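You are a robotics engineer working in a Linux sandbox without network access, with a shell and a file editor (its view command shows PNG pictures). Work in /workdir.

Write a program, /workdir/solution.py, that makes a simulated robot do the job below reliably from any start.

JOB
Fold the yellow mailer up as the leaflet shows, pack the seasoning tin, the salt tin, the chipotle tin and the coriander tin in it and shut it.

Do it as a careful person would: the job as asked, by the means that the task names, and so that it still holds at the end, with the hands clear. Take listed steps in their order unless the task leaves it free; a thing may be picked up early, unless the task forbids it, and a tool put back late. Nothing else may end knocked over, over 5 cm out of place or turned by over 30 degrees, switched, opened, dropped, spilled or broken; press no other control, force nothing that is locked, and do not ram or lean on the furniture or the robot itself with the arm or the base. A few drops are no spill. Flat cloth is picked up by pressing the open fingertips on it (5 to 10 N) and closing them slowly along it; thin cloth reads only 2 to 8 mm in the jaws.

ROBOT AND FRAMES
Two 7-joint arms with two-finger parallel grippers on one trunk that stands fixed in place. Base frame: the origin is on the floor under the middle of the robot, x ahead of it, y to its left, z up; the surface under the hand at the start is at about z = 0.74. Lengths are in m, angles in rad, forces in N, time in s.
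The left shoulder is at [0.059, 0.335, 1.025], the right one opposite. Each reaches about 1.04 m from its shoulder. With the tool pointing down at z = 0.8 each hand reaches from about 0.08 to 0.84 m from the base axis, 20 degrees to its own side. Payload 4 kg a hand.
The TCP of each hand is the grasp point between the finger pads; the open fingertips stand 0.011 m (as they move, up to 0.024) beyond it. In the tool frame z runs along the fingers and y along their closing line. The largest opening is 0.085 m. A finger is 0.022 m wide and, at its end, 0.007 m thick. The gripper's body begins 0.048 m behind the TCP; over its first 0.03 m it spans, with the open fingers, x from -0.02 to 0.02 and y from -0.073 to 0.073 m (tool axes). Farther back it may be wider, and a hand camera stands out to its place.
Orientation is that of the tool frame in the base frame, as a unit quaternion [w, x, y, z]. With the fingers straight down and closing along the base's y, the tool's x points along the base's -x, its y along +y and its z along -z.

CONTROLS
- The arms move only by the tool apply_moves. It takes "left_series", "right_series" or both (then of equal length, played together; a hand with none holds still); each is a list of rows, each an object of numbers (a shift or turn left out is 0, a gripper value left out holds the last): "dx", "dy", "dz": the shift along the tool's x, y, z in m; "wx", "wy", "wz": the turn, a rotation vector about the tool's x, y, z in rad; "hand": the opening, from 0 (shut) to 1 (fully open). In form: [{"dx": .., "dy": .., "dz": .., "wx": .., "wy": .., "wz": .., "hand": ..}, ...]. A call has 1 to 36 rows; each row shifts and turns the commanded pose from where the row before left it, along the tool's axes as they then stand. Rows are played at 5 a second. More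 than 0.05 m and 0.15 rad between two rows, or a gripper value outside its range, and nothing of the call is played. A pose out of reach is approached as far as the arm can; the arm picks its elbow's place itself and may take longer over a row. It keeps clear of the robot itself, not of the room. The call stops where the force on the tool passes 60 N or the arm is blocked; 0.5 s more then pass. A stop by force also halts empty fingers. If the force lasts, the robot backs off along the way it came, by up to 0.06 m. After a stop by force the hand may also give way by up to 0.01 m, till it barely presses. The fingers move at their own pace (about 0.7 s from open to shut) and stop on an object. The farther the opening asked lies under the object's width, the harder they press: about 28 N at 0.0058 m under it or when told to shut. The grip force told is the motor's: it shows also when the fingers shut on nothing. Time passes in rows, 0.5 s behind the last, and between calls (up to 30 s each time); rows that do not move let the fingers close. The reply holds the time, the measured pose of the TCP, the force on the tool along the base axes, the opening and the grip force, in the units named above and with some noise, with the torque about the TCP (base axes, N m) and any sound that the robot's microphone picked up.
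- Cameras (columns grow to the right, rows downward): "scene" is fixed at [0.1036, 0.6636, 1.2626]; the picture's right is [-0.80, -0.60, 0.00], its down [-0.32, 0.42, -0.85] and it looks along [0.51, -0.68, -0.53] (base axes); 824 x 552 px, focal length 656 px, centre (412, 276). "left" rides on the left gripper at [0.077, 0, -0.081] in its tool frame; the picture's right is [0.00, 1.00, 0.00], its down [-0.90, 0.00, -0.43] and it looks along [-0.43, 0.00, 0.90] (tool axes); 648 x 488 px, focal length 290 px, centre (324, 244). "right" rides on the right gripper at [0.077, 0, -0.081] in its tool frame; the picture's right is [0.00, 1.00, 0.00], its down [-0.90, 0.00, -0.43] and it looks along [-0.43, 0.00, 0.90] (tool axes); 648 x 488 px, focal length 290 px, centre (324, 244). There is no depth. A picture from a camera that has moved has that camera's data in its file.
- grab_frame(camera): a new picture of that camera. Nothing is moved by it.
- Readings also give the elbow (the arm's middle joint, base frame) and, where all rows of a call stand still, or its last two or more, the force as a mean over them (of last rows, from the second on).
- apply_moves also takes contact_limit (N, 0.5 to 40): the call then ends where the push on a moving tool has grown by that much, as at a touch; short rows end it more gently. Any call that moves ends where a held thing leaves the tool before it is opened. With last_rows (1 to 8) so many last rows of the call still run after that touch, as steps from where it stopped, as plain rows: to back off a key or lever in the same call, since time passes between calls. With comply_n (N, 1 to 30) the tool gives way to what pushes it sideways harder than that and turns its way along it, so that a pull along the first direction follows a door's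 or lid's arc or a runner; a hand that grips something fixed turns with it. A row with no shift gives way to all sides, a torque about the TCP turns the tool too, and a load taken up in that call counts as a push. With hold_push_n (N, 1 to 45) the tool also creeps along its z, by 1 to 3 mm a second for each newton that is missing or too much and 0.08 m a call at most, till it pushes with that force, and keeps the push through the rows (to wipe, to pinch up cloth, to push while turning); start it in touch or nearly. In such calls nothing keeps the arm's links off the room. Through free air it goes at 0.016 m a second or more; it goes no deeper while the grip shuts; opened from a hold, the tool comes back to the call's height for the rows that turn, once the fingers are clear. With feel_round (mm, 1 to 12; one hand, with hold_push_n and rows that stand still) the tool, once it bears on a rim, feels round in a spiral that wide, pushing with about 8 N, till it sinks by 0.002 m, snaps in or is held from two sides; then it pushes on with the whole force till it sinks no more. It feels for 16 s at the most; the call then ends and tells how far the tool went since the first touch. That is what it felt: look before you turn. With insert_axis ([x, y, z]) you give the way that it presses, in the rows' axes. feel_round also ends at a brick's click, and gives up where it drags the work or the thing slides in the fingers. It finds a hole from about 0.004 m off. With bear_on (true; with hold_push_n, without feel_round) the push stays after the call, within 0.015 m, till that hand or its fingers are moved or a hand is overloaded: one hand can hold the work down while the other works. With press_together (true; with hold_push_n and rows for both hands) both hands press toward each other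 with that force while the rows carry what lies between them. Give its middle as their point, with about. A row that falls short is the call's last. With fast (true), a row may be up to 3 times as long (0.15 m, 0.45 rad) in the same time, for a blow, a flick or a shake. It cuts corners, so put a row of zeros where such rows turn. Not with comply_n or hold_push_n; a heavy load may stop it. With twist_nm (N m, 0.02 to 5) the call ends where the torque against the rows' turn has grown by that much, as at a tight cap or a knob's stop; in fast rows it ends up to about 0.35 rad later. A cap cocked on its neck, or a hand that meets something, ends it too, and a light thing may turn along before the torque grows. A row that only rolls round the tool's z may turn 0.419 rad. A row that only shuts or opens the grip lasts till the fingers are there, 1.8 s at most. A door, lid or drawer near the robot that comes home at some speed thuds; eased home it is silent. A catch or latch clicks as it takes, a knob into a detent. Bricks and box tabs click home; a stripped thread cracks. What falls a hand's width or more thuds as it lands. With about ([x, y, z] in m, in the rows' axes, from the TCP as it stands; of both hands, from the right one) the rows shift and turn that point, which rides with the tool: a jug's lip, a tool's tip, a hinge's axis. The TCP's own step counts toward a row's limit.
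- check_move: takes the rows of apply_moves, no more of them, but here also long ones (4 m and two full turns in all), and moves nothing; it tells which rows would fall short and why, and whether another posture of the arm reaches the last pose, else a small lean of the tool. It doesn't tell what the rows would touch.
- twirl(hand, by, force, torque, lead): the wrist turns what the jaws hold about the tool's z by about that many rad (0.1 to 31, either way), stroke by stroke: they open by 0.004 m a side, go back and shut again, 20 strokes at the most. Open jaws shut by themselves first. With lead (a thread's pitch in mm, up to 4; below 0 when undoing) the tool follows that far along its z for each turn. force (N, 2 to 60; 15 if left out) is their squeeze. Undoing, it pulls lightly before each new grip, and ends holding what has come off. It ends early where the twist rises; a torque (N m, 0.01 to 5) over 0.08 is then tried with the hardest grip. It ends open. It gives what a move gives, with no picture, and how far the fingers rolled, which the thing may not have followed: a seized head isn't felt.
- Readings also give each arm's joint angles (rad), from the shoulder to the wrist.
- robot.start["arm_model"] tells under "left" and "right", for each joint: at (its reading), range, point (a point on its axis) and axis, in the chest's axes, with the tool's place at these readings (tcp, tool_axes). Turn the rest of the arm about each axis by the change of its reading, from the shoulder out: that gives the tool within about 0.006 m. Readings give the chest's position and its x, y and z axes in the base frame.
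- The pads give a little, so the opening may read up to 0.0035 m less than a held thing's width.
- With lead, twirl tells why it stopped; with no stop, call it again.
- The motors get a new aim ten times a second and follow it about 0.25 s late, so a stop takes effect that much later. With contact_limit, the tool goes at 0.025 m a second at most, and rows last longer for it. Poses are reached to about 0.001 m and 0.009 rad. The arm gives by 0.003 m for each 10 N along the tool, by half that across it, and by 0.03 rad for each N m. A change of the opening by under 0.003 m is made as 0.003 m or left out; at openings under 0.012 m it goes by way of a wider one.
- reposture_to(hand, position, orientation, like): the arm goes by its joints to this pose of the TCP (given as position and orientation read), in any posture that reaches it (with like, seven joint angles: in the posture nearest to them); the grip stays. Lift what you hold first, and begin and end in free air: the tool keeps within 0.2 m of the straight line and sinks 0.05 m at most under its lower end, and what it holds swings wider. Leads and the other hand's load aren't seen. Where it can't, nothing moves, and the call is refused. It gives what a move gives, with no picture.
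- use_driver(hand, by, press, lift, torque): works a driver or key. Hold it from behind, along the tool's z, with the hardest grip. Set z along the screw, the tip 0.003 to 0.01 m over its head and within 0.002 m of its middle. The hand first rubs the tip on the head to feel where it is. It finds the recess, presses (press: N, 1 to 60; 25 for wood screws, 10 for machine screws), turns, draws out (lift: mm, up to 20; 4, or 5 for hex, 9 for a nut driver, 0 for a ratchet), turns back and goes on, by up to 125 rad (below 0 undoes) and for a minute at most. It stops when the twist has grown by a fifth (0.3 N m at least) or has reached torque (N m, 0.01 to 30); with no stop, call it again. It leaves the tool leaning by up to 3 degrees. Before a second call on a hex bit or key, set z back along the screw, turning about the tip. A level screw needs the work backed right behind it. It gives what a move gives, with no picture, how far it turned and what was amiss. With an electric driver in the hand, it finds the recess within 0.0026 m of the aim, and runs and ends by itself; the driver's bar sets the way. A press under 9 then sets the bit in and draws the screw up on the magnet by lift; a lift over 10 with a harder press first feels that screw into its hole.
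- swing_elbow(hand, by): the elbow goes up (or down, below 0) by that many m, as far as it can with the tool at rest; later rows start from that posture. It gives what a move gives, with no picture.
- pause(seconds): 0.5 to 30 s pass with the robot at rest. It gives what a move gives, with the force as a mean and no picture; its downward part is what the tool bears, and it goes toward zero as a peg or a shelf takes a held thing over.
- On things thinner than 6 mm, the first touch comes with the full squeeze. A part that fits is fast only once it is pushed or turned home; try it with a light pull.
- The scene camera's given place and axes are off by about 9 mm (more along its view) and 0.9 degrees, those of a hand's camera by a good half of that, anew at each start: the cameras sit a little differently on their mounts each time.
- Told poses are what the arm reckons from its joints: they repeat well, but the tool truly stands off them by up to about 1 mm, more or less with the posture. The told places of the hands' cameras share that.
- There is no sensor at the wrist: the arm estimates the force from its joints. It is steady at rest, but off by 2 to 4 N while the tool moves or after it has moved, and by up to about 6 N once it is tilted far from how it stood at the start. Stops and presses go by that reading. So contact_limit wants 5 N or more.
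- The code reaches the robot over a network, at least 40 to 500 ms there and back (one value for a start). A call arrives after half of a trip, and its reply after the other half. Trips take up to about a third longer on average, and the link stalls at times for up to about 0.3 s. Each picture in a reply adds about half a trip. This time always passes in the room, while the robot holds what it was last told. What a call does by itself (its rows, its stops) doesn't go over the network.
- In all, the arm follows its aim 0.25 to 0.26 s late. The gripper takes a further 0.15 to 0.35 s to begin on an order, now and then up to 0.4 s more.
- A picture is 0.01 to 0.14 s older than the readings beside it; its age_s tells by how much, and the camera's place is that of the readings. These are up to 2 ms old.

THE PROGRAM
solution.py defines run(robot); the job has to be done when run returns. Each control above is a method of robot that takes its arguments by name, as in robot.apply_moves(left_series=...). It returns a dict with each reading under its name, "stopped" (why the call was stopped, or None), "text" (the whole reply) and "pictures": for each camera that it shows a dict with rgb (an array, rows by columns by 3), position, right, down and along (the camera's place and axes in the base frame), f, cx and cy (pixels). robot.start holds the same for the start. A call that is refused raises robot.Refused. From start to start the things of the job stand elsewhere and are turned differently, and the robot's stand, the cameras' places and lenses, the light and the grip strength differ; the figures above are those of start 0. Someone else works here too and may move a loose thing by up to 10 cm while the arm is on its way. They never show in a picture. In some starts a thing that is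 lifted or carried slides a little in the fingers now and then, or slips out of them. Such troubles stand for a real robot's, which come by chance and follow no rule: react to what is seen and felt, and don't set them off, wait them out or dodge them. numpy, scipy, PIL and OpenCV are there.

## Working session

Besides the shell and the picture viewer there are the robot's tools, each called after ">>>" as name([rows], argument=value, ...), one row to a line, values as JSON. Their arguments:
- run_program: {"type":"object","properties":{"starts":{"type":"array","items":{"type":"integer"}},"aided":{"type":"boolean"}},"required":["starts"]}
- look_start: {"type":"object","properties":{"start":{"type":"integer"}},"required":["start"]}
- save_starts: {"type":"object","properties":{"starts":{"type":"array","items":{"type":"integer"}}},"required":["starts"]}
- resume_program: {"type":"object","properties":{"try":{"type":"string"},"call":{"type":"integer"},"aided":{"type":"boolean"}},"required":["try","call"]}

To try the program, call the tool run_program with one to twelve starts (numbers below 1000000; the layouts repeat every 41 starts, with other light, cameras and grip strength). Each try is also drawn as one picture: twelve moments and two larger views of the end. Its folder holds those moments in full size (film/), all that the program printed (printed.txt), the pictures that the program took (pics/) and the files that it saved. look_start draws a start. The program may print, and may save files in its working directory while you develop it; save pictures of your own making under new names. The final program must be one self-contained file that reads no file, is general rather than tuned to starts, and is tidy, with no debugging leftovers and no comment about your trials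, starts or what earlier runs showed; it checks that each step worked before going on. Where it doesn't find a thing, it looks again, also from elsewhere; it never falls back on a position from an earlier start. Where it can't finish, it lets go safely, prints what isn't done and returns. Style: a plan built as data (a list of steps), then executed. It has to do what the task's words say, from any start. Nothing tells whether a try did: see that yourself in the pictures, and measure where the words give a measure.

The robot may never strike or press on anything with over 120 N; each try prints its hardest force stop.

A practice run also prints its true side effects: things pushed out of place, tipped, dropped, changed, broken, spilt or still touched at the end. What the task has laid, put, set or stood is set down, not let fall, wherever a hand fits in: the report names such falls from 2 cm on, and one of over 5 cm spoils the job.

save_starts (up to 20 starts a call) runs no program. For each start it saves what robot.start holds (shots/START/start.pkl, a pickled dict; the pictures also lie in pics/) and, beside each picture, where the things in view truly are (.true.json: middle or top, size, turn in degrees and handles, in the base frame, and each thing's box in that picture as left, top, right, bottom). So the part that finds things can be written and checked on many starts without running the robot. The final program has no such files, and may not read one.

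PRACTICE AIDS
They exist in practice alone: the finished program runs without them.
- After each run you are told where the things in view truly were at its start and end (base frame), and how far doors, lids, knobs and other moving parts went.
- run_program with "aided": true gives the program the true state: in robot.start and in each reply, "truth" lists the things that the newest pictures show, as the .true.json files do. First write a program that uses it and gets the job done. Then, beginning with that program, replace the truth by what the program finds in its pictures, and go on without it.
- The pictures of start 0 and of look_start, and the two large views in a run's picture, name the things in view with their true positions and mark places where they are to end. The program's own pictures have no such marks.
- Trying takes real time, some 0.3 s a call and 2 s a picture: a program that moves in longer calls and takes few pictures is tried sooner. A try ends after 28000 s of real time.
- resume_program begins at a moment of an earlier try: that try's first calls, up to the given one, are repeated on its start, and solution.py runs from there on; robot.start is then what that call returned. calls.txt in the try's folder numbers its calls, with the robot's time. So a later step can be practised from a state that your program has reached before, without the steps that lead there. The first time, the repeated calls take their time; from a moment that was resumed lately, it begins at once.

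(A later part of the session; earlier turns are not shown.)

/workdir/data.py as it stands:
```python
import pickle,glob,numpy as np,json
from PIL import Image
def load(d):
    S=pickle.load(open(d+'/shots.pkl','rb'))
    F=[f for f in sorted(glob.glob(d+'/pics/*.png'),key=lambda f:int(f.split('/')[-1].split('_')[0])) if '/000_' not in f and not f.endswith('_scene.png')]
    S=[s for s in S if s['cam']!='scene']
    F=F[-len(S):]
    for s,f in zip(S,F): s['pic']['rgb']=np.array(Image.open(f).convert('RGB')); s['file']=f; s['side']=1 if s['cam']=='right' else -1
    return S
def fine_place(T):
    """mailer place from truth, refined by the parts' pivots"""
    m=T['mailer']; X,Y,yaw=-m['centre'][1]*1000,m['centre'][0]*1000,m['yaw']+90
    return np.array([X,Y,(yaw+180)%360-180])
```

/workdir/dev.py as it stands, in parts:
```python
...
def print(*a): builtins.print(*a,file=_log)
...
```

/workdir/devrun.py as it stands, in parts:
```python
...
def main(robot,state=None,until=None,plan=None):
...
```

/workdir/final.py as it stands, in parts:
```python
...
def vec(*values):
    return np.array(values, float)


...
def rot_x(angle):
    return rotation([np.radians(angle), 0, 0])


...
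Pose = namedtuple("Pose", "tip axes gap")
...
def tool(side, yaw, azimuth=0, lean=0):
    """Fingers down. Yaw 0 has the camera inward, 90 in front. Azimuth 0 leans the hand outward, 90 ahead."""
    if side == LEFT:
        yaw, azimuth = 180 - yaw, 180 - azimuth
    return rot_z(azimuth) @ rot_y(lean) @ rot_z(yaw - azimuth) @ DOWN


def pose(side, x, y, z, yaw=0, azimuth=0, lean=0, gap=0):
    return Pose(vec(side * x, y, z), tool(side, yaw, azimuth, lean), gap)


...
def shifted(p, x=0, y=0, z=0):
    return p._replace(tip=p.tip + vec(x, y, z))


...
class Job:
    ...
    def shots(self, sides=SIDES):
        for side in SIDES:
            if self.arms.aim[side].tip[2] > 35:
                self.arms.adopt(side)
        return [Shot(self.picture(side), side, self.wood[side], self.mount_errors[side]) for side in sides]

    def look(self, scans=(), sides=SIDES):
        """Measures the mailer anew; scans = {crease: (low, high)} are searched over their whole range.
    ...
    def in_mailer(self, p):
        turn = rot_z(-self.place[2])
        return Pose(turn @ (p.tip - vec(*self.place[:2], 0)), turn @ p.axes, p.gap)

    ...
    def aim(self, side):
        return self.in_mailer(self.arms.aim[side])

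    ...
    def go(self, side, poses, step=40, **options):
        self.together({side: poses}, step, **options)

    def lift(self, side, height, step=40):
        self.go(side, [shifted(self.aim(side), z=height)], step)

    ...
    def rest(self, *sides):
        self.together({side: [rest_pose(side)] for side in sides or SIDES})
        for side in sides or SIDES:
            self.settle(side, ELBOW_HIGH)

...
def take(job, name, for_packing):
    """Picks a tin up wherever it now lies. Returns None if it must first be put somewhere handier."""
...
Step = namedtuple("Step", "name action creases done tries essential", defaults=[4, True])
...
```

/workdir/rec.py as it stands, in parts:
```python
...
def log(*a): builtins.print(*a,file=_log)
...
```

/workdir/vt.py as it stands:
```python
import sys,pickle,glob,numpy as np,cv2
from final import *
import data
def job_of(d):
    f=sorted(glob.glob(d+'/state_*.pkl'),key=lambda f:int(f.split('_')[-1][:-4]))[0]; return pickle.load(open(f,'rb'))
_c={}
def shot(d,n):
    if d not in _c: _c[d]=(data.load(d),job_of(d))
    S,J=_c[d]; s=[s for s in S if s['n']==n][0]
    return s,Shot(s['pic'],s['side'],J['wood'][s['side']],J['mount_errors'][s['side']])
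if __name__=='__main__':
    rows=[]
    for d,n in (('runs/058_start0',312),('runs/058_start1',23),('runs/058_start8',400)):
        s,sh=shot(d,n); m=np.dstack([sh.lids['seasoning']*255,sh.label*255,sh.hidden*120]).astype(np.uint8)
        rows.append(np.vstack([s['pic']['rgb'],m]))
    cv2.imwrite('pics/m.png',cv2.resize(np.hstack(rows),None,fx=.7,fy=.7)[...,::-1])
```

```bash
cd /workdir && python3 - <<'E'
from vt import *
d='runs/068_start18'; S=data.load(d); ims=[]
for s in S:
    if 384<=s['n']<=447:
        T=s['truth']; f=lambda k:(round(-T[k]['centre'][1]*1000),round(T[k]['centre'][0]*1000),round(T[k].get('yaw',-90)+90)) if k in T else None
        print(s['n'],s['cam'],'mailer',f('mailer'),'Lout',f('left outer wall'),'salt',f('salt tin'))
        if s['n'] in (402,404,408,410,419,430): ims.append(s['pic']['rgb'])
cv2.imwrite('pics/m.png',cv2.resize(np.vstack([np.hstack(ims[:3]),np.hstack(ims[3:6])]),None,fx=.6,fy=.6,interpolation=cv2.INTER_AREA)[...,::-1])
E
grep -n -B2 -A3 None runs/068_start41/log.txt | cut -c1-140; grep -c 'held thing' runs/06[38]*/log.txt | tr '\n' ' ' | sed 's/runs.//g; s/.log.txt//g'
```

```text
385 left mailer (-11, 463, 2) Lout (-100, 460, 0) salt (-133, 466, 189)
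388 right mailer (-11, 463, 2) Lout (-100, 460, 0) salt (-133, 466, 189)
389 left mailer (-11, 463, 2) Lout (-100, 460, 0) salt (-133, 466, 189)
391 right mailer (-11, 463, 2) Lout (-100, 460, 0) salt (-133, 466, 189)
392 left mailer (-11, 463, 2) Lout (-100, 460, 0) salt (-133, 466, 189)
394 right mailer (-11, 463, 2) Lout (-100, 460, 0) salt (-133, 466, 189)
395 left mailer (-11, 463, 2) Lout (-100, 460, 0) salt (-133, 466, 189)
397 right mailer (-11, 463, 2) Lout (-100, 460, 0) salt (-133, 466, 189)
398 left mailer (-11, 463, 2) Lout (-100, 460, 0) salt (-133, 466, 189)
402 left mailer (-3, 463, 0) Lout (-92, 463, 0) salt (-133, 466, 189)
404 left mailer (80, 468, 20) Lout (-3, 439, 0) salt (-144, 527, 198)
408 left mailer (80, 468, 20) Lout (-3, 439, 0) salt (-144, 527, 198)
410 left mailer (80, 468, 20) Lout (-3, 439, 0) salt (-144, 527, 198)
419 left mailer (80, 468, 20) Lout None salt (-330, 465, 198)
423 left mailer (80, 468, 20) Lout None salt (-330, 465, 198)
425 left mailer (80, 468, 20) Lout None salt (-330, 465, 198)
430 right mailer (80, 468, 20) Lout (-3, 439, 0) salt (-211, 459, 12)
437 left mailer (80, 468, 20) Lout None salt (-251, 445, 48)
446 right mailer (80, 468, 20) Lout None salt (-251, 445, 48)
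447 left mailer (80, 468, 20) Lout None salt (-251, 445, 48)
62-  look#361 [-12. 465.   3.]   LT=94(83) RI=85(97) RT=94(83)
63-#361 t=662 952s pack the salt tin ok Fr=2 Fl=4 
64:  tin#366 coriander None true [480. 659. -56.] 0.749 0
65:  tin#370 coriander None true [480. 659. -56.] 0.749 0
66-  look#384 [-12. 465.   3.]   RI=85(97) RT=94(83)
67-   *** #387 stopped in row 6 (right hand): the force on the tool changed by as much as was asked; the commanded pose now lies on the row'
68-  tin#391 coriander [ 13.6 469.4   3.5] true [ 13. 470.   3.] 0.77 0
063_start11:5 063_start16:4 063_start2:3 063_start23:3 063_start27:2 063_start3:3 063_start4:2 063_start7:4 068_start18:4 068_start19:4 068_start21:1 068_start22:3 068_start25:4 068_start26:4 068_start29:3 068_start41:4 068_start42:3 068_start46:2 068_start49:3 068_start54:2 
```

View /workdir/pics/m.png

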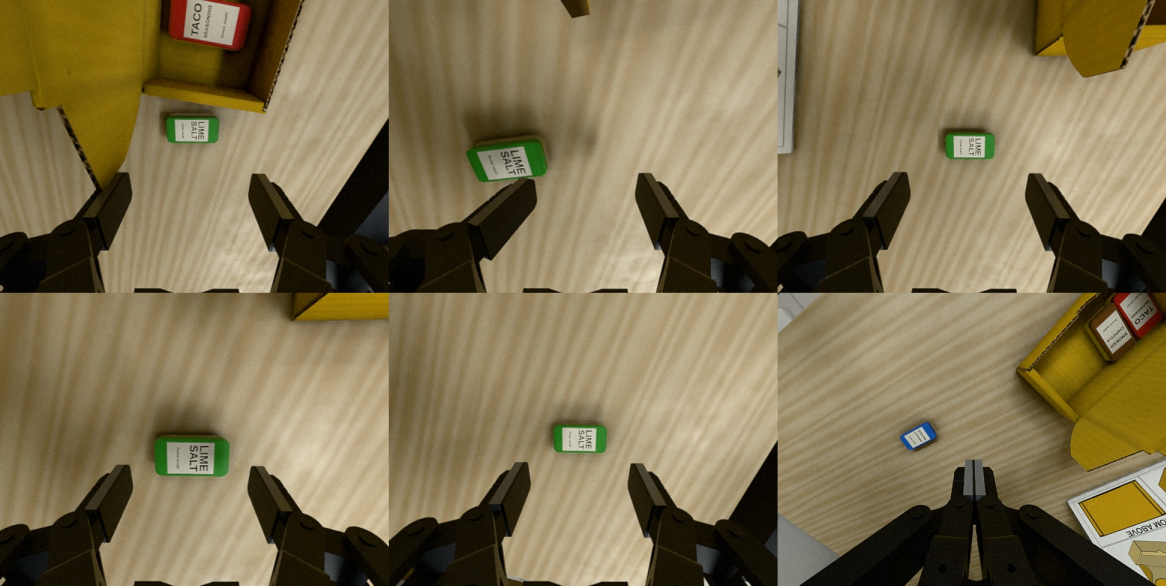

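```bash
cd /workdir
cat > solution.py <<'E'
import sys; sys.path.insert(0,'/workdir')
import devrun, json, os
from devrun import *
import final as F
def run(robot):
    Q=json.load(open('/workdir/par.json')); P=Q.pop(0); json.dump(Q,open('/workdir/par.json','w'))
    def drop(job):
        for name,x in P.items():
            g=take(job,name,True); side=g.side
            b=Pose(vec(side*200,0,40),rot_x(5)@tool(side,85),g.pose.gap)
            job.go(side,[b,shifted(b,z=50)],30)
            xs=np.arange(200,24,-25.); xs=xs+(x-xs[abs(xs-x).argmin()])
            job.go(side,[Pose(vec(side*max(u,25),2,90),b.axes,g.pose.gap if u>x else g.width+5) for u in xs]+[Pose(vec(side*25,2,90),b.axes,g.width+5)]*2,26)
            job.lift(side,45); job.shots([side]); job.go(side,[job.aim(side)._replace(tip=vec(side*160,-10,140))]); job.rest(); job.look()
            t=job.arms.robot.T.get(name+' tin'); c=t['centre']
            log('DROP',name,x,job.in_mailer(Pose(vec(-c[1]*1000,c[0]*1000,c[2]*1000-740),np.eye(3),0)).tip,t['yaw']+90,t['tilt'])
    main(robot,state='/workdir/runs/068_start18/state_369.pkl',plan=[Step('drop',drop,{},lambda j:False,1,False)])
E
echo '[{"salt":115,"coriander":100},{"salt":88,"coriander":75},{"salt":62,"coriander":45}]' > par.json
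```

```text
(no output)
```

>>> resume_program(try="068_start18", call=369, aided=true)

```text
start 18: the program ran to its end; ended at 808 s after 38 calls; force stops 0; side effects: gift salt was dropped, not set down; salt tin was let fall 7 cm into its place; picture: runs/069_start18/film.png
truly, at the start (base frame, m): yellow mailer middle [0.409, -0.079, 0.741], turned -76.0 degrees; seasoning tin middle [0.445, 0.267, 0.749], turned 112.0 degrees; yellow mailer inside top [0.413, -0.078, 0.743], turned -76.0 degrees; salt tin middle [0.61, 0.122, 0.749], turned -163.0 degrees; chipotle tin middle [0.467, -0.474, 0.749], turned 69.0 degrees; coriander tin middle [0.462, -0.378, 0.749], turned -2.0 degrees; yellow mailer right inner wall middle [0.452, -0.256, 0.741], turned to -0.0 degrees (shut 90.0, open 0.0); yellow mailer left outer wall middle [0.381, 0.035, 0.741], turned to -0.0 degrees (shut 90.0, open 0.0); yellow mailer left wall top middle [0.374, 0.066, 0.741], turned to -0.0 degrees (shut 90.0, open 0.0); yellow mailer right wall top middle [0.445, -0.225, 0.741], turned to -0.0 degrees (shut 90.0, open 0.0); yellow mailer left inner wall middle [0.366, 0.097, 0.741], turned to -0.0 degrees (shut 90.0, open 0.0); yellow mailer left front ear middle [0.307, 0.006, 0.741], turned to -0.0 degrees (shut 90.0, open 0.0); yellow mailer left back ear middle [0.461, 0.044, 0.741], turned to 0.0 degrees (shut 90.0, open 0.0); yellow mailer right outer wall middle [0.437, -0.194, 0.741], turned to -0.0 degrees (shut 90.0, open 0.0); yellow mailer right back ear middle [0.512, -0.165, 0.741], turned to 0.0 degrees (shut 90.0, open 0.0); yellow mailer front wall middle [0.331, -0.098, 0.741], turned to 0.0 degrees (shut 90.0, open 0.0)
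truly, at the end (base frame, m): yellow mailer middle [0.463, 0.011, 0.741], turned -88.0 degrees; seasoning tin middle [0.466, 0.037, 0.752], turned -88.0 degrees; yellow mailer inside top [0.467, 0.011, 0.743], turned -88.0 degrees; salt tin middle [0.482, 0.13, 0.749], turned -80.0 degrees; chipotle tin middle [0.47, -0.015, 0.752], turned -89.0 degrees; coriander tin middle [0.47, -0.228, 0.749], turned 53.0 degrees; yellow mailer right lid wing middle [0.519, -0.085, 0.85], turned to -1.2 degrees (shut 90.0, open 0.0); yellow mailer left lid wing middle [0.511, 0.111, 0.85], turned to 1.3 degrees (shut 90.0, open 0.0); yellow mailer right wall top middle [0.466, -0.074, 0.8], turned to 90.3 degrees (shut 90.0, open 0.0); yellow mailer left wall top middle [0.46, 0.096, 0.799], turned to 92.5 degrees (shut 90.0, open 0.0); yellow mailer right outer wall middle [0.466, -0.078, 0.771], turned to 89.5 degrees (shut 90.0, open 0.0); yellow mailer left outer wall middle [0.46, 0.099, 0.771], turned to 89.5 degrees (shut 90.0, open 0.0); yellow mailer tuck flap middle [0.515, 0.013, 0.925], turned to -0.0 degrees (shut 90.0, open 0.0); yellow mailer right inner wall middle [0.466, -0.07, 0.771], turned to 89.0 degrees (shut 90.0, open 0.0); yellow mailer left inner wall middle [0.46, 0.092, 0.771], turned to 86.8 degrees (shut 90.0, open 0.0); yellow mailer right back ear middle [0.495, -0.073, 0.769], turned to 89.4 degrees (shut 90.0, open 0.0)
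truly, parts that move: yellow mailer right inner wall turns from 90 (shut) to 0 (open) degrees: -0 at the start, -0 to 109.5 on the way, 89 at the end; yellow mailer left outer wall turns from 90 (shut) to 0 (open) degrees: -0 at the start, -0 to 90.4 on the way, 89.5 at the end; yellow mailer left wall top turns from 90 (shut) to 0 (open) degrees: -0 at the start, -0.6 to 99.4 on the way, 92.5 at the end; yellow mailer right wall top turns from 90 (shut) to 0 (open) degrees: -0 at the start, -0.5 to 97.3 on the way, 90.3 at the end; yellow mailer left inner wall turns from 90 (shut) to 0 (open) degrees: -0 at the start, -0 to 109.7 on the way, 86.8 at the end; yellow mailer left front ear turns from 90 (shut) to 0 (open) degrees: -0 at the start, -27.5 to 148.7 on the way, 89.4 at the end; yellow mailer left back ear turns from 90 (shut) to 0 (open) degrees: 0 at the start, -28.5 to 146.2 on the way, 89.4 at the end; yellow mailer right outer wall turns from 90 (shut) to 0 (open) degrees: -0 at the start, -0 to 90.4 on the way, 89.5 at the end
```

>>> resume_program(try="068_start18", call=369, aided=true)

```text
start 18: the program ran to its end; ended at 806 s after 37 calls; force stops 0; side effects: gift salt was dropped, not set down; gift coriander was dropped, not set down; salt tin was let fall 6 cm into its place; coriander tin was let fall 6 cm into its place; picture: runs/070_start18/film.png
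truly, at the start (base frame, m): yellow mailer middle [0.409, -0.079, 0.741], turned -76.0 degrees; seasoning tin middle [0.445, 0.267, 0.749], turned 112.0 degrees; yellow mailer inside top [0.413, -0.078, 0.743], turned -76.0 degrees; salt tin middle [0.61, 0.122, 0.749], turned -163.0 degrees; chipotle tin middle [0.467, -0.474, 0.749], turned 69.0 degrees; coriander tin middle [0.462, -0.378, 0.749], turned -2.0 degrees; yellow mailer right inner wall middle [0.452, -0.256, 0.741], turned to -0.0 degrees (shut 90.0, open 0.0); yellow mailer left outer wall middle [0.381, 0.035, 0.741], turned to -0.0 degrees (shut 90.0, open 0.0); yellow mailer left wall top middle [0.374, 0.066, 0.741], turned to -0.0 degrees (shut 90.0, open 0.0); yellow mailer right wall top middle [0.445, -0.225, 0.741], turned to -0.0 degrees (shut 90.0, open 0.0); yellow mailer left inner wall middle [0.366, 0.097, 0.741], turned to -0.0 degrees (shut 90.0, open 0.0); yellow mailer left front ear middle [0.307, 0.006, 0.741], turned to -0.0 degrees (shut 90.0, open 0.0); yellow mailer left back ear middle [0.461, 0.044, 0.741], turned to 0.0 degrees (shut 90.0, open 0.0); yellow mailer right outer wall middle [0.437, -0.194, 0.741], turned to -0.0 degrees (shut 90.0, open 0.0); yellow mailer right back ear middle [0.512, -0.165, 0.741], turned to 0.0 degrees (shut 90.0, open 0.0); yellow mailer front wall middle [0.331, -0.098, 0.741], turned to 0.0 degrees (shut 90.0, open 0.0)
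truly, at the end (base frame, m): yellow mailer middle [0.463, 0.011, 0.741], turned -88.0 degrees; seasoning tin middle [0.466, 0.037, 0.752], turned -88.0 degrees; yellow mailer inside top [0.467, 0.011, 0.743], turned -88.0 degrees; salt tin middle [0.467, 0.069, 0.759], turned 94.0 degrees; chipotle tin middle [0.47, -0.015, 0.752], turned -88.0 degrees; coriander tin middle [0.481, -0.009, 0.77], turned 93.0 degrees; yellow mailer left lid wing middle [0.511, 0.111, 0.85], turned to 1.3 degrees (shut 90.0, open 0.0); yellow mailer right lid wing middle [0.519, -0.085, 0.85], turned to -1.2 degrees (shut 90.0, open 0.0); yellow mailer right wall top middle [0.466, -0.074, 0.8], turned to 90.3 degrees (shut 90.0, open 0.0); yellow mailer left wall top middle [0.46, 0.096, 0.799], turned to 92.5 degrees (shut 90.0, open 0.0); yellow mailer right outer wall middle [0.466, -0.077, 0.771], turned to 89.5 degrees (shut 90.0, open 0.0); yellow mailer left outer wall middle [0.46, 0.1, 0.771], turned to 89.5 degrees (shut 90.0, open 0.0); yellow mailer tuck flap middle [0.515, 0.013, 0.925], turned to -0.0 degrees (shut 90.0, open 0.0); yellow mailer right inner wall middle [0.466, -0.07, 0.771], turned to 89.0 degrees (shut 90.0, open 0.0); yellow mailer left inner wall middle [0.46, 0.093, 0.771], turned to 86.8 degrees (shut 90.0, open 0.0); yellow mailer right back ear middle [0.495, -0.073, 0.769], turned to 89.4 degrees (shut 90.0, open 0.0)
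truly, parts that move: yellow mailer right inner wall turns from 90 (shut) to 0 (open) degrees: -0 at the start, -0 to 89 on the way, 89 at the end; yellow mailer left outer wall turns from 90 (shut) to 0 (open) degrees: -0 at the start, -0 to 89.5 on the way, 89.5 at the end; yellow mailer left wall top turns from 90 (shut) to 0 (open) degrees: -0 at the start, -0 to 92.5 on the way, 92.5 at the end; yellow mailer right wall top turns from 90 (shut) to 0 (open) degrees: -0 at the start, -0 to 90.3 on the way, 90.3 at the end; yellow mailer left inner wall turns from 90 (shut) to 0 (open) degrees: -0 at the start, -0 to 86.8 on the way, 86.8 at the end; yellow mailer left front ear turns from 90 (shut) to 0 (open) degrees: -0 at the start, -0 to 89.4 on the way, 89.4 at the end; yellow mailer left back ear turns from 90 (shut) to 0 (open) degrees: 0 at the start, 0 to 89.4 on the way, 89.4 at the end; yellow mailer right outer wall turns from 90 (shut) to 0 (open) degrees: -0 at the start, -0 to 89.5 on the way, 89.5 at the end
```

>>> resume_program(try="068_start18", call=369, aided=true)

```text
start 18: the program ran to its end; ended at 808 s after 37 calls; force stops 0; side effects: gift salt was dropped, not set down; gift coriander was dropped, not set down; salt tin was let fall 7 cm into its place; coriander tin was let fall 6 cm into its place; picture: runs/071_start18/film.png
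truly, at the start (base frame, m): yellow mailer middle [0.409, -0.079, 0.741], turned -76.0 degrees; seasoning tin middle [0.445, 0.267, 0.749], turned 112.0 degrees; yellow mailer inside top [0.413, -0.078, 0.743], turned -76.0 degrees; salt tin middle [0.61, 0.122, 0.749], turned -163.0 degrees; chipotle tin middle [0.467, -0.474, 0.749], turned 69.0 degrees; coriander tin middle [0.462, -0.378, 0.749], turned -2.0 degrees; yellow mailer right inner wall middle [0.452, -0.256, 0.741], turned to -0.0 degrees (shut 90.0, open 0.0); yellow mailer left outer wall middle [0.381, 0.035, 0.741], turned to -0.0 degrees (shut 90.0, open 0.0); yellow mailer left wall top middle [0.374, 0.066, 0.741], turned to -0.0 degrees (shut 90.0, open 0.0); yellow mailer right wall top middle [0.445, -0.225, 0.741], turned to -0.0 degrees (shut 90.0, open 0.0); yellow mailer left inner wall middle [0.366, 0.097, 0.741], turned to -0.0 degrees (shut 90.0, open 0.0); yellow mailer left front ear middle [0.307, 0.006, 0.741], turned to -0.0 degrees (shut 90.0, open 0.0); yellow mailer left back ear middle [0.461, 0.044, 0.741], turned to 0.0 degrees (shut 90.0, open 0.0); yellow mailer right outer wall middle [0.437, -0.194, 0.741], turned to -0.0 degrees (shut 90.0, open 0.0); yellow mailer right back ear middle [0.512, -0.165, 0.741], turned to 0.0 degrees (shut 90.0, open 0.0); yellow mailer front wall middle [0.331, -0.098, 0.741], turned to 0.0 degrees (shut 90.0, open 0.0)
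truly, at the end (base frame, m): yellow mailer middle [0.463, 0.012, 0.741], turned -88.0 degrees; seasoning tin middle [0.467, 0.038, 0.752], turned -89.0 degrees; yellow mailer inside top [0.467, 0.012, 0.743], turned -88.0 degrees; salt tin middle [0.468, 0.074, 0.752], turned -88.0 degrees; chipotle tin middle [0.47, -0.014, 0.752], turned -88.0 degrees; coriander tin middle [0.471, -0.006, 0.77], turned 92.0 degrees; yellow mailer right lid wing middle [0.519, -0.084, 0.85], turned to -1.2 degrees (shut 90.0, open 0.0); yellow mailer left lid wing middle [0.511, 0.112, 0.85], turned to 1.3 degrees (shut 90.0, open 0.0); yellow mailer right wall top middle [0.466, -0.073, 0.8], turned to 90.3 degrees (shut 90.0, open 0.0); yellow mailer left wall top middle [0.46, 0.097, 0.799], turned to 92.0 degrees (shut 90.0, open 0.0); yellow mailer right outer wall middle [0.466, -0.076, 0.771], turned to 89.5 degrees (shut 90.0, open 0.0); yellow mailer left outer wall middle [0.46, 0.1, 0.771], turned to 89.5 degrees (shut 90.0, open 0.0); yellow mailer tuck flap middle [0.515, 0.014, 0.925], turned to -0.0 degrees (shut 90.0, open 0.0); yellow mailer right inner wall middle [0.466, -0.069, 0.771], turned to 89.0 degrees (shut 90.0, open 0.0); yellow mailer left inner wall middle [0.46, 0.093, 0.771], turned to 87.3 degrees (shut 90.0, open 0.0); yellow mailer right back ear middle [0.495, -0.072, 0.769], turned to 89.4 degrees (shut 90.0, open 0.0)
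truly, parts that move: yellow mailer right inner wall turns from 90 (shut) to 0 (open) degrees: -0 at the start, -0 to 89 on the way, 89 at the end; yellow mailer left outer wall turns from 90 (shut) to 0 (open) degrees: -0 at the start, -0 to 89.5 on the way, 89.5 at the end; yellow mailer left wall top turns from 90 (shut) to 0 (open) degrees: -0 at the start, -0 to 92.5 on the way, 92 at the end; yellow mailer right wall top turns from 90 (shut) to 0 (open) degrees: -0 at the start, -0 to 90.3 on the way, 90.3 at the end; yellow mailer left inner wall turns from 90 (shut) to 0 (open) degrees: -0 at the start, -0 to 87.3 on the way, 87.3 at the end; yellow mailer left front ear turns from 90 (shut) to 0 (open) degrees: -0 at the start, -0 to 89.4 on the way, 89.4 at the end; yellow mailer left back ear turns from 90 (shut) to 0 (open) degrees: 0 at the start, 0 to 89.4 on the way, 89.4 at the end; yellow mailer right outer wall turns from 90 (shut) to 0 (open) degrees: -0 at the start, -0 to 89.5 on the way, 89.5 at the end
```

```bash
cd /workdir && grep -h 'DROP\|thud\|drop' runs/069*/log.txt runs/07[01]*/log.txt | cut -c1-130; cat par.json
```

```text
DROP salt 115 [-118.    22.8    9. ] 10.0 180
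DROP coriander 100 [239.3  -2.5   9. ] 143.0 0
#407 t=806 55s drop FAILED Fr=4 Fl=3 
DROP salt 88 [-57.3   5.6  19. ] 184.0 88
DROP coriander 75 [21.2 16.9 30. ] 183.0 0
#406 t=804 56s drop FAILED Fr=4 Fl=3 
DROP salt 62 [-61.5   6.9  12. ] 2.0 180
DROP coriander 45 [18.6  6.9 30. ] 182.0 0
#406 t=806 62s drop FAILED Fr=3 Fl=3 
[]
```

```bash
cd /workdir && ls && wc -l src/*.py && cat build.sh && cat solution.py
```

```text
J
L
S
__pycache__
an.py
build.sh
data.py
dev.py
devrun.py
ed.py
el.py
el2.py
el3.py
el4.py
fake.py
final.py
final_v1.py
final_v2.py
g2.py
geo.py
ik.py
jj.py
kit.py
model.py
mont.py
par.json
pics
rec.py
runs
shots
solution.py
src
st1.py
st2.py
st3.py
start0
stub_full.py
summ.py
t1.py
t2.py
vl.py
vm.py
vs.py
vt.py
wl.py
wl2.py
xp.py
  142 src/a_geo.py
  155 src/b_arms.py
  364 src/c_eyes.py
  141 src/d_job.py
  292 src/e_prepare.py
  412 src/f_fold.py
   82 src/g_plan.py
 1588 total
#!/bin/bash
cd /workdir; cat src/[a-z]_*.py > final.py; python3 -c "import final"
import sys; sys.path.insert(0,'/workdir')
import devrun, json, os
from devrun import *
import final as F
def run(robot):
    Q=json.load(open('/workdir/par.json')); P=Q.pop(0); json.dump(Q,open('/workdir/par.json','w'))
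    def drop(job):
        for name,x in P.items():
            g=take(job,name,True); side=g.side
            b=Pose(vec(side*200,0,40),rot_x(5)@tool(side,85),g.pose.gap)
            job.go(side,[b,shifted(b,z=50)],30)
            xs=np.arange(200,24,-25.); xs=xs+(x-xs[abs(xs-x).argmin()])
            job.go(side,[Pose(vec(side*max(u,25),2,90),b.axes,g.pose.gap if u>x else g.width+5) for u in xs]+[Pose(vec(side*25,2,90),b.axes,g.width+5)]*2,26)
            job.lift(side,45); job.shots([side]); job.go(side,[job.aim(side)._replace(tip=vec(side*160,-10,140))]); job.rest(); job.look()
            t=job.arms.robot.T.get(name+' tin'); c=t['centre']
            log('DROP',name,x,job.in_mailer(Pose(vec(-c[1]*1000,c[0]*1000,c[2]*1000-740),np.eye(3),0)).tip,t['yaw']+90,t['tilt'])
    main(robot,state='/workdir/runs/068_start18/state_369.pkl',plan=[Step('drop',drop,{},lambda j:False,1,False)])
```

```bash
cd /workdir && cat src/a_geo.py src/b_arms.py
```

```text
"""Folds a flat mailer into a box, packs four tins in it and shuts it.

Lengths are in mm and angles in degrees. The world frame has X to the robot's right, Y ahead and Z up from
the table. The mailer's frame has its origin under the middle of the floor and Y toward the lid. A side is
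+1 (right) or -1 (left); hand poses are written for the right hand and mirrored for the left.
"""
import re
from collections import namedtuple
from functools import partial

import cv2
import numpy as np
from scipy.optimize import least_squares
from scipy.spatial.transform import Rotation

RIGHT, LEFT = 1, -1
SIDES = (RIGHT, LEFT)
NAME = {RIGHT: "right", LEFT: "left"}


class Trouble(Exception):
    """A step did not go as planned."""


# ---------------------------------------------------------------- geometry

def vec(*values):
    return np.array(values, float)


def rotation(rotvec):
    return Rotation.from_rotvec(rotvec).as_matrix()


def rotvec(matrix):
    return Rotation.from_matrix(matrix).as_rotvec()


def rot_x(angle):
    return rotation([np.radians(angle), 0, 0])


def rot_y(angle):
    return rotation([0, np.radians(angle), 0])


def rot_z(angle):
    return rotation([0, 0, np.radians(angle)])


def unit(angle):
    return vec(np.cos(np.radians(angle)), np.sin(np.radians(angle)))


def wrap(angle, period=360):
    return (angle + period / 2) % period - period / 2


def rectangle(x0, x1, y0, y1):
    return [(x0, y0), (x1, y0), (x1, y1), (x0, y1)]


BASE_TO_WORLD = rot_z(90)
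TABLE = vec(0, 0, 740)


def to_world(position):
    return BASE_TO_WORLD @ (1000 * np.asarray(position, float)) - TABLE


# ---------------------------------------------------------------- the mailer and the tins

BOARD = 2.8
HALF_DEPTH = 51.4
Panel = namedtuple("Panel", "parent hinge outward outline")


def part(name, side):
    return f"{NAME[side]} {name}"


def both(name):
    return [part(name, side) for side in SIDES]


def make_panels():
    """The blank's convex panels as they lie flat, each hinged to its parent."""
    flap = [(73, 208.9), (73, 245), (68, 256), (58, 260)]
    ear = [(84.9, 54), (128, 54), (132, 58), (132, 92), (107, 106), (84.9, 106)]
    wing = [(77.2, 112), (89, 115), (101, 122), (111, 131), (119, 141), (125, 153), (125, 178), (92, 201), (77.2, 204)]
    inner = [(153.2, -49), (209.5, -46), (209.5, 46), (153.2, 49)]
    table = [("floor", None, None, None, rectangle(-88.3, 88.3, -51.4, 51.4)),
             ("front", "floor", (0, -51.4), (0, -1), rectangle(-85, 85, -109.5, -51.4)),
             ("back", "floor", (0, 51.4), (0, 1), rectangle(-85, 85, 51.4, 109.2)),
             ("lid", "back", (0, 109.2), (0, 1), rectangle(-77.2, 77.2, 109.2, 208.9)),
             ("flap", "lid", (0, 208.9), (0, 1), flap + [(-x, y) for x, y in flap[::-1]])]
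    for side in SIDES:
        for name, parent, outline in (("back ear", "back", ear),
                                      ("front ear", "front", [(x, -y) for x, y in ear]),
                                      ("wing", "lid", wing),
                                      ("outer", "floor", rectangle(88.3, 146.3, -52.5, 52.5)),
                                      ("top", part("outer", side), rectangle(146.3, 153.2, -49, 49)),
                                      ("inner", part("top", side), inner)):
            table.append((part(name, side), parent, (side * outline[0][0], 0), (side, 0),
                          [(side * x, y) for x, y in outline]))
    panels = {}
    for name, parent, hinge, outward, outline in table:
        outline = np.array(outline, float)
        if cv2.contourArea(outline.astype(np.float32), oriented=True) < 0:
            outline = outline[::-1]
        panels[name] = Panel(parent, hinge, outward, outline)
    return panels


PANELS = make_panels()
TINS = {"seasoning": (34, 70), "chipotle": (34, 70), "salt": (32, 60), "coriander": (32, 60)}
TIN_HEIGHT = 18


def fold(angles):
    """Rotation and shift that carry each panel from the flat blank to its place at these crease angles."""
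    frames = {"floor": (np.eye(3), np.zeros(3))}
    for name, panel in PANELS.items():
        if panel.parent:
            axes, shift = frames[panel.parent]
            if angles.get(name):
                turn = rotation(np.radians(angles[name]) * vec(panel.outward[1], -panel.outward[0], 0))
                hinge = vec(*panel.hinge, BOARD / 2)
                axes, shift = axes @ turn, shift + axes @ (hinge - turn @ hinge)
            frames[name] = (axes, shift)
    return frames


def spot(angles, name, x, y):
    """Where the blank's point (x, y) on a panel gets to."""
    axes, shift = fold(angles)[name]
    return axes @ vec(x, y, BOARD / 2) + shift


def place_points(place, points):
    """Points of a frame that stands at place = (X, Y, yaw), in the world."""
    return points @ rot_z(place[2]).T + vec(place[0], place[1], 0)


# ---------------------------------------------------------------- the arms

Pose = namedtuple("Pose", "tip axes gap")
FULL_GAP = 85
DOWN = np.diag([-1.0, 1.0, -1.0])
ELBOW_HIGH = [-0.6, 0.4, -0.9, 1.9, 0.0, 0.9, 2.6]
ELBOW_WIDE = [-0.8, 0.9, -1.6, 1.9, 0.8, 1.2, 1.9]


def tool(side, yaw, azimuth=0, lean=0):
    """Fingers down. Yaw 0 has the camera inward, 90 in front. Azimuth 0 leans the hand outward, 90 ahead."""
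    if side == LEFT:
        yaw, azimuth = 180 - yaw, 180 - azimuth
    return rot_z(azimuth) @ rot_y(lean) @ rot_z(yaw - azimuth) @ DOWN


def pose(side, x, y, z, yaw=0, azimuth=0, lean=0, gap=0):
    return Pose(vec(side * x, y, z), tool(side, yaw, azimuth, lean), gap)


def attitude(side, axes):
    """The tool's lean (a rotation vector) and its yaw, counted within the wrist's range, in radians."""
    _, _, z, w = Rotation.from_matrix(axes @ DOWN).as_quat()
    middle = -50 if side == RIGHT else 230
    yaw = middle + wrap(np.degrees(2 * np.arctan2(z, w)) - middle)
    return vec(*rotvec(axes @ DOWN @ rot_z(-yaw))[:2], np.radians(yaw))


def shifted(p, x=0, y=0, z=0):
    return p._replace(tip=p.tip + vec(x, y, z))


def drawn_back(p, distance):
    return p._replace(tip=p.tip - distance * p.axes[:, 2])


def fingertips(gap):
    """From the TCP to the middle between the fingertips, in the tool's axes."""
    return vec(0, 0, np.sqrt(57.5 ** 2 - (gap / 2 - 5.7) ** 2) - 33)


def tcp(p):
    return p.tip - p.axes @ fingertips(p.gap)


class Arms:
    """Moves the fingertips through poses in the world and keeps the newest readings."""

    def __init__(self, robot):
        self.robot = robot
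        self.reply = robot.start
        self.clicks = 0
        self.aim = {side: self.measured(side) for side in SIDES}

    def call(self, control, **arguments):
        try:
            reply = getattr(self.robot, control)(**arguments)
        except self.robot.Refused as refusal:
            raise Trouble(f"{control} was refused: {refusal}") from refusal
        self.clicks += reply["text"].count("click")
        if "left_position" in reply:
            self.reply = reply
        return reply

    def measured(self, side):
        reading = lambda name: self.reply[f"{NAME[side]}_{name}"]
        axes = BASE_TO_WORLD @ Rotation.from_quat(np.roll(reading("orientation"), -1)).as_matrix()
        gap = min(1000 * reading("finger_gap"), FULL_GAP)
        return Pose(to_world(reading("position")) + axes @ fingertips(gap), axes, gap)

    def adopt(self, side):
        """Takes the measured pose for the commanded one: after a stop, and in free air against drift."""
        now, gap = self.measured(side), self.aim[side].gap
        self.aim[side] = Pose(tcp(now) + now.axes @ fingertips(gap), now.axes, gap)

    def wait(self, seconds):
        self.call("pause", seconds=seconds)

    def divide(self, paths, step, ramp):
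        """The paths as rows of poses no farther apart than step."""
        rows, last = [], {side: self.aim[side] for side in paths}
        for goals in zip(*paths.values()):
            goals = dict(zip(paths, goals))
            turns = {side: attitude(side, goals[side].axes) - attitude(side, last[side].axes) for side in paths}
            length = max(max(np.linalg.norm(tcp(goals[side]) - tcp(last[side])) / step,
                             np.linalg.norm(turns[side]) / 0.12) for side in paths)
            count = max(1, int(np.ceil(length - 1e-6)))
            for share in np.arange(1, count + 1) / count:
                row = {}
                for side, goal in goals.items():
                    start = last[side]
                    *lean, yaw = attitude(side, start.axes) + share * turns[side]
                    axes = rotation([*lean, 0]) @ rotation([0, 0, yaw]) @ DOWN
                    gap = start.gap + share * (goal.gap - start.gap) if ramp else goal.gap
                    row[side] = Pose(tcp(start) + share * (tcp(goal) - tcp(start)) + axes @ fingertips(gap), axes, gap)
                rows.append(row)
            last = goals
        return rows

    def series(self, side, rows):
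        series, last = [], self.aim[side]
        for row in rows:
            goal = row[side]
            shift = last.axes.T @ (tcp(goal) - tcp(last)) / 1000
            values = [*shift, *rotvec(last.axes.T @ goal.axes), np.clip(goal.gap / FULL_GAP, 0, 1)]
            series.append(dict(zip(("dx", "dy", "dz", "wx", "wy", "wz", "hand"), map(float, values))))
            last = goal
        return series

    def move(self, paths, step=40, ramp=False, **options):
        """Plays paths = {side: poses} to their end, or to a touch that the options ask for."""
        rows = self.divide(paths, step, ramp)
        while rows:
            played = rows[:36]
            reply = self.call("apply_moves", **options,
                              **{f"{NAME[side]}_series": self.series(side, played) for side in paths})
            stop = reply["stopped"]
            if stop:
                number = re.search(r"stopped in row (\d+)", reply["text"])
                played = played[:max(1, int(number.group(1)))] if number else played
            self.aim.update(played[-1])
            rows = rows[len(played):]
            missed = [side for side in paths if np.linalg.norm(tcp(self.measured(side)) - tcp(self.aim[side])) > 6]
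            short = "out of reach" in reply["text"]
            if stop or short:
                for side in paths:
                    self.adopt(side)
            if stop and "held thing" in stop:
                rows = self.divide({side: [played[-1][side]] for side in paths}, step, ramp) + rows
            elif stop and "as was asked" in stop:
                return
            elif stop or (short and missed):
                raise Trouble(stop or "a pose is out of reach")

    def reaches(self, side, poses):
        rows = self.divide({side: poses}, 100, False)
        rows = rows[::-1][::1 + len(rows) // 36][::-1]
        return "short" not in self.call("check_move", **{f"{NAME[side]}_series": self.series(side, rows)})["text"]

    def joints(self, side):
        return vec(*self.reply[f"{NAME[side]}_joint angles"])

    def reposture(self, side, goal, like=ELBOW_HIGH):
        """Goes to a pose in free air by the joints, into the posture nearest to the given one."""
        position = BASE_TO_WORLD.T @ (tcp(goal) + TABLE) / 1000
        orientation = np.roll(Rotation.from_matrix(BASE_TO_WORLD.T @ goal.axes).as_quat(), 1)
        try:
            self.call("reposture_to", hand=NAME[side], position=position.tolist(),
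                      orientation=orientation.tolist(), like=like)
        except Trouble as trouble:
            print(f"The {NAME[side]} arm keeps its posture: {trouble}")
        else:
            self.adopt(side)
```

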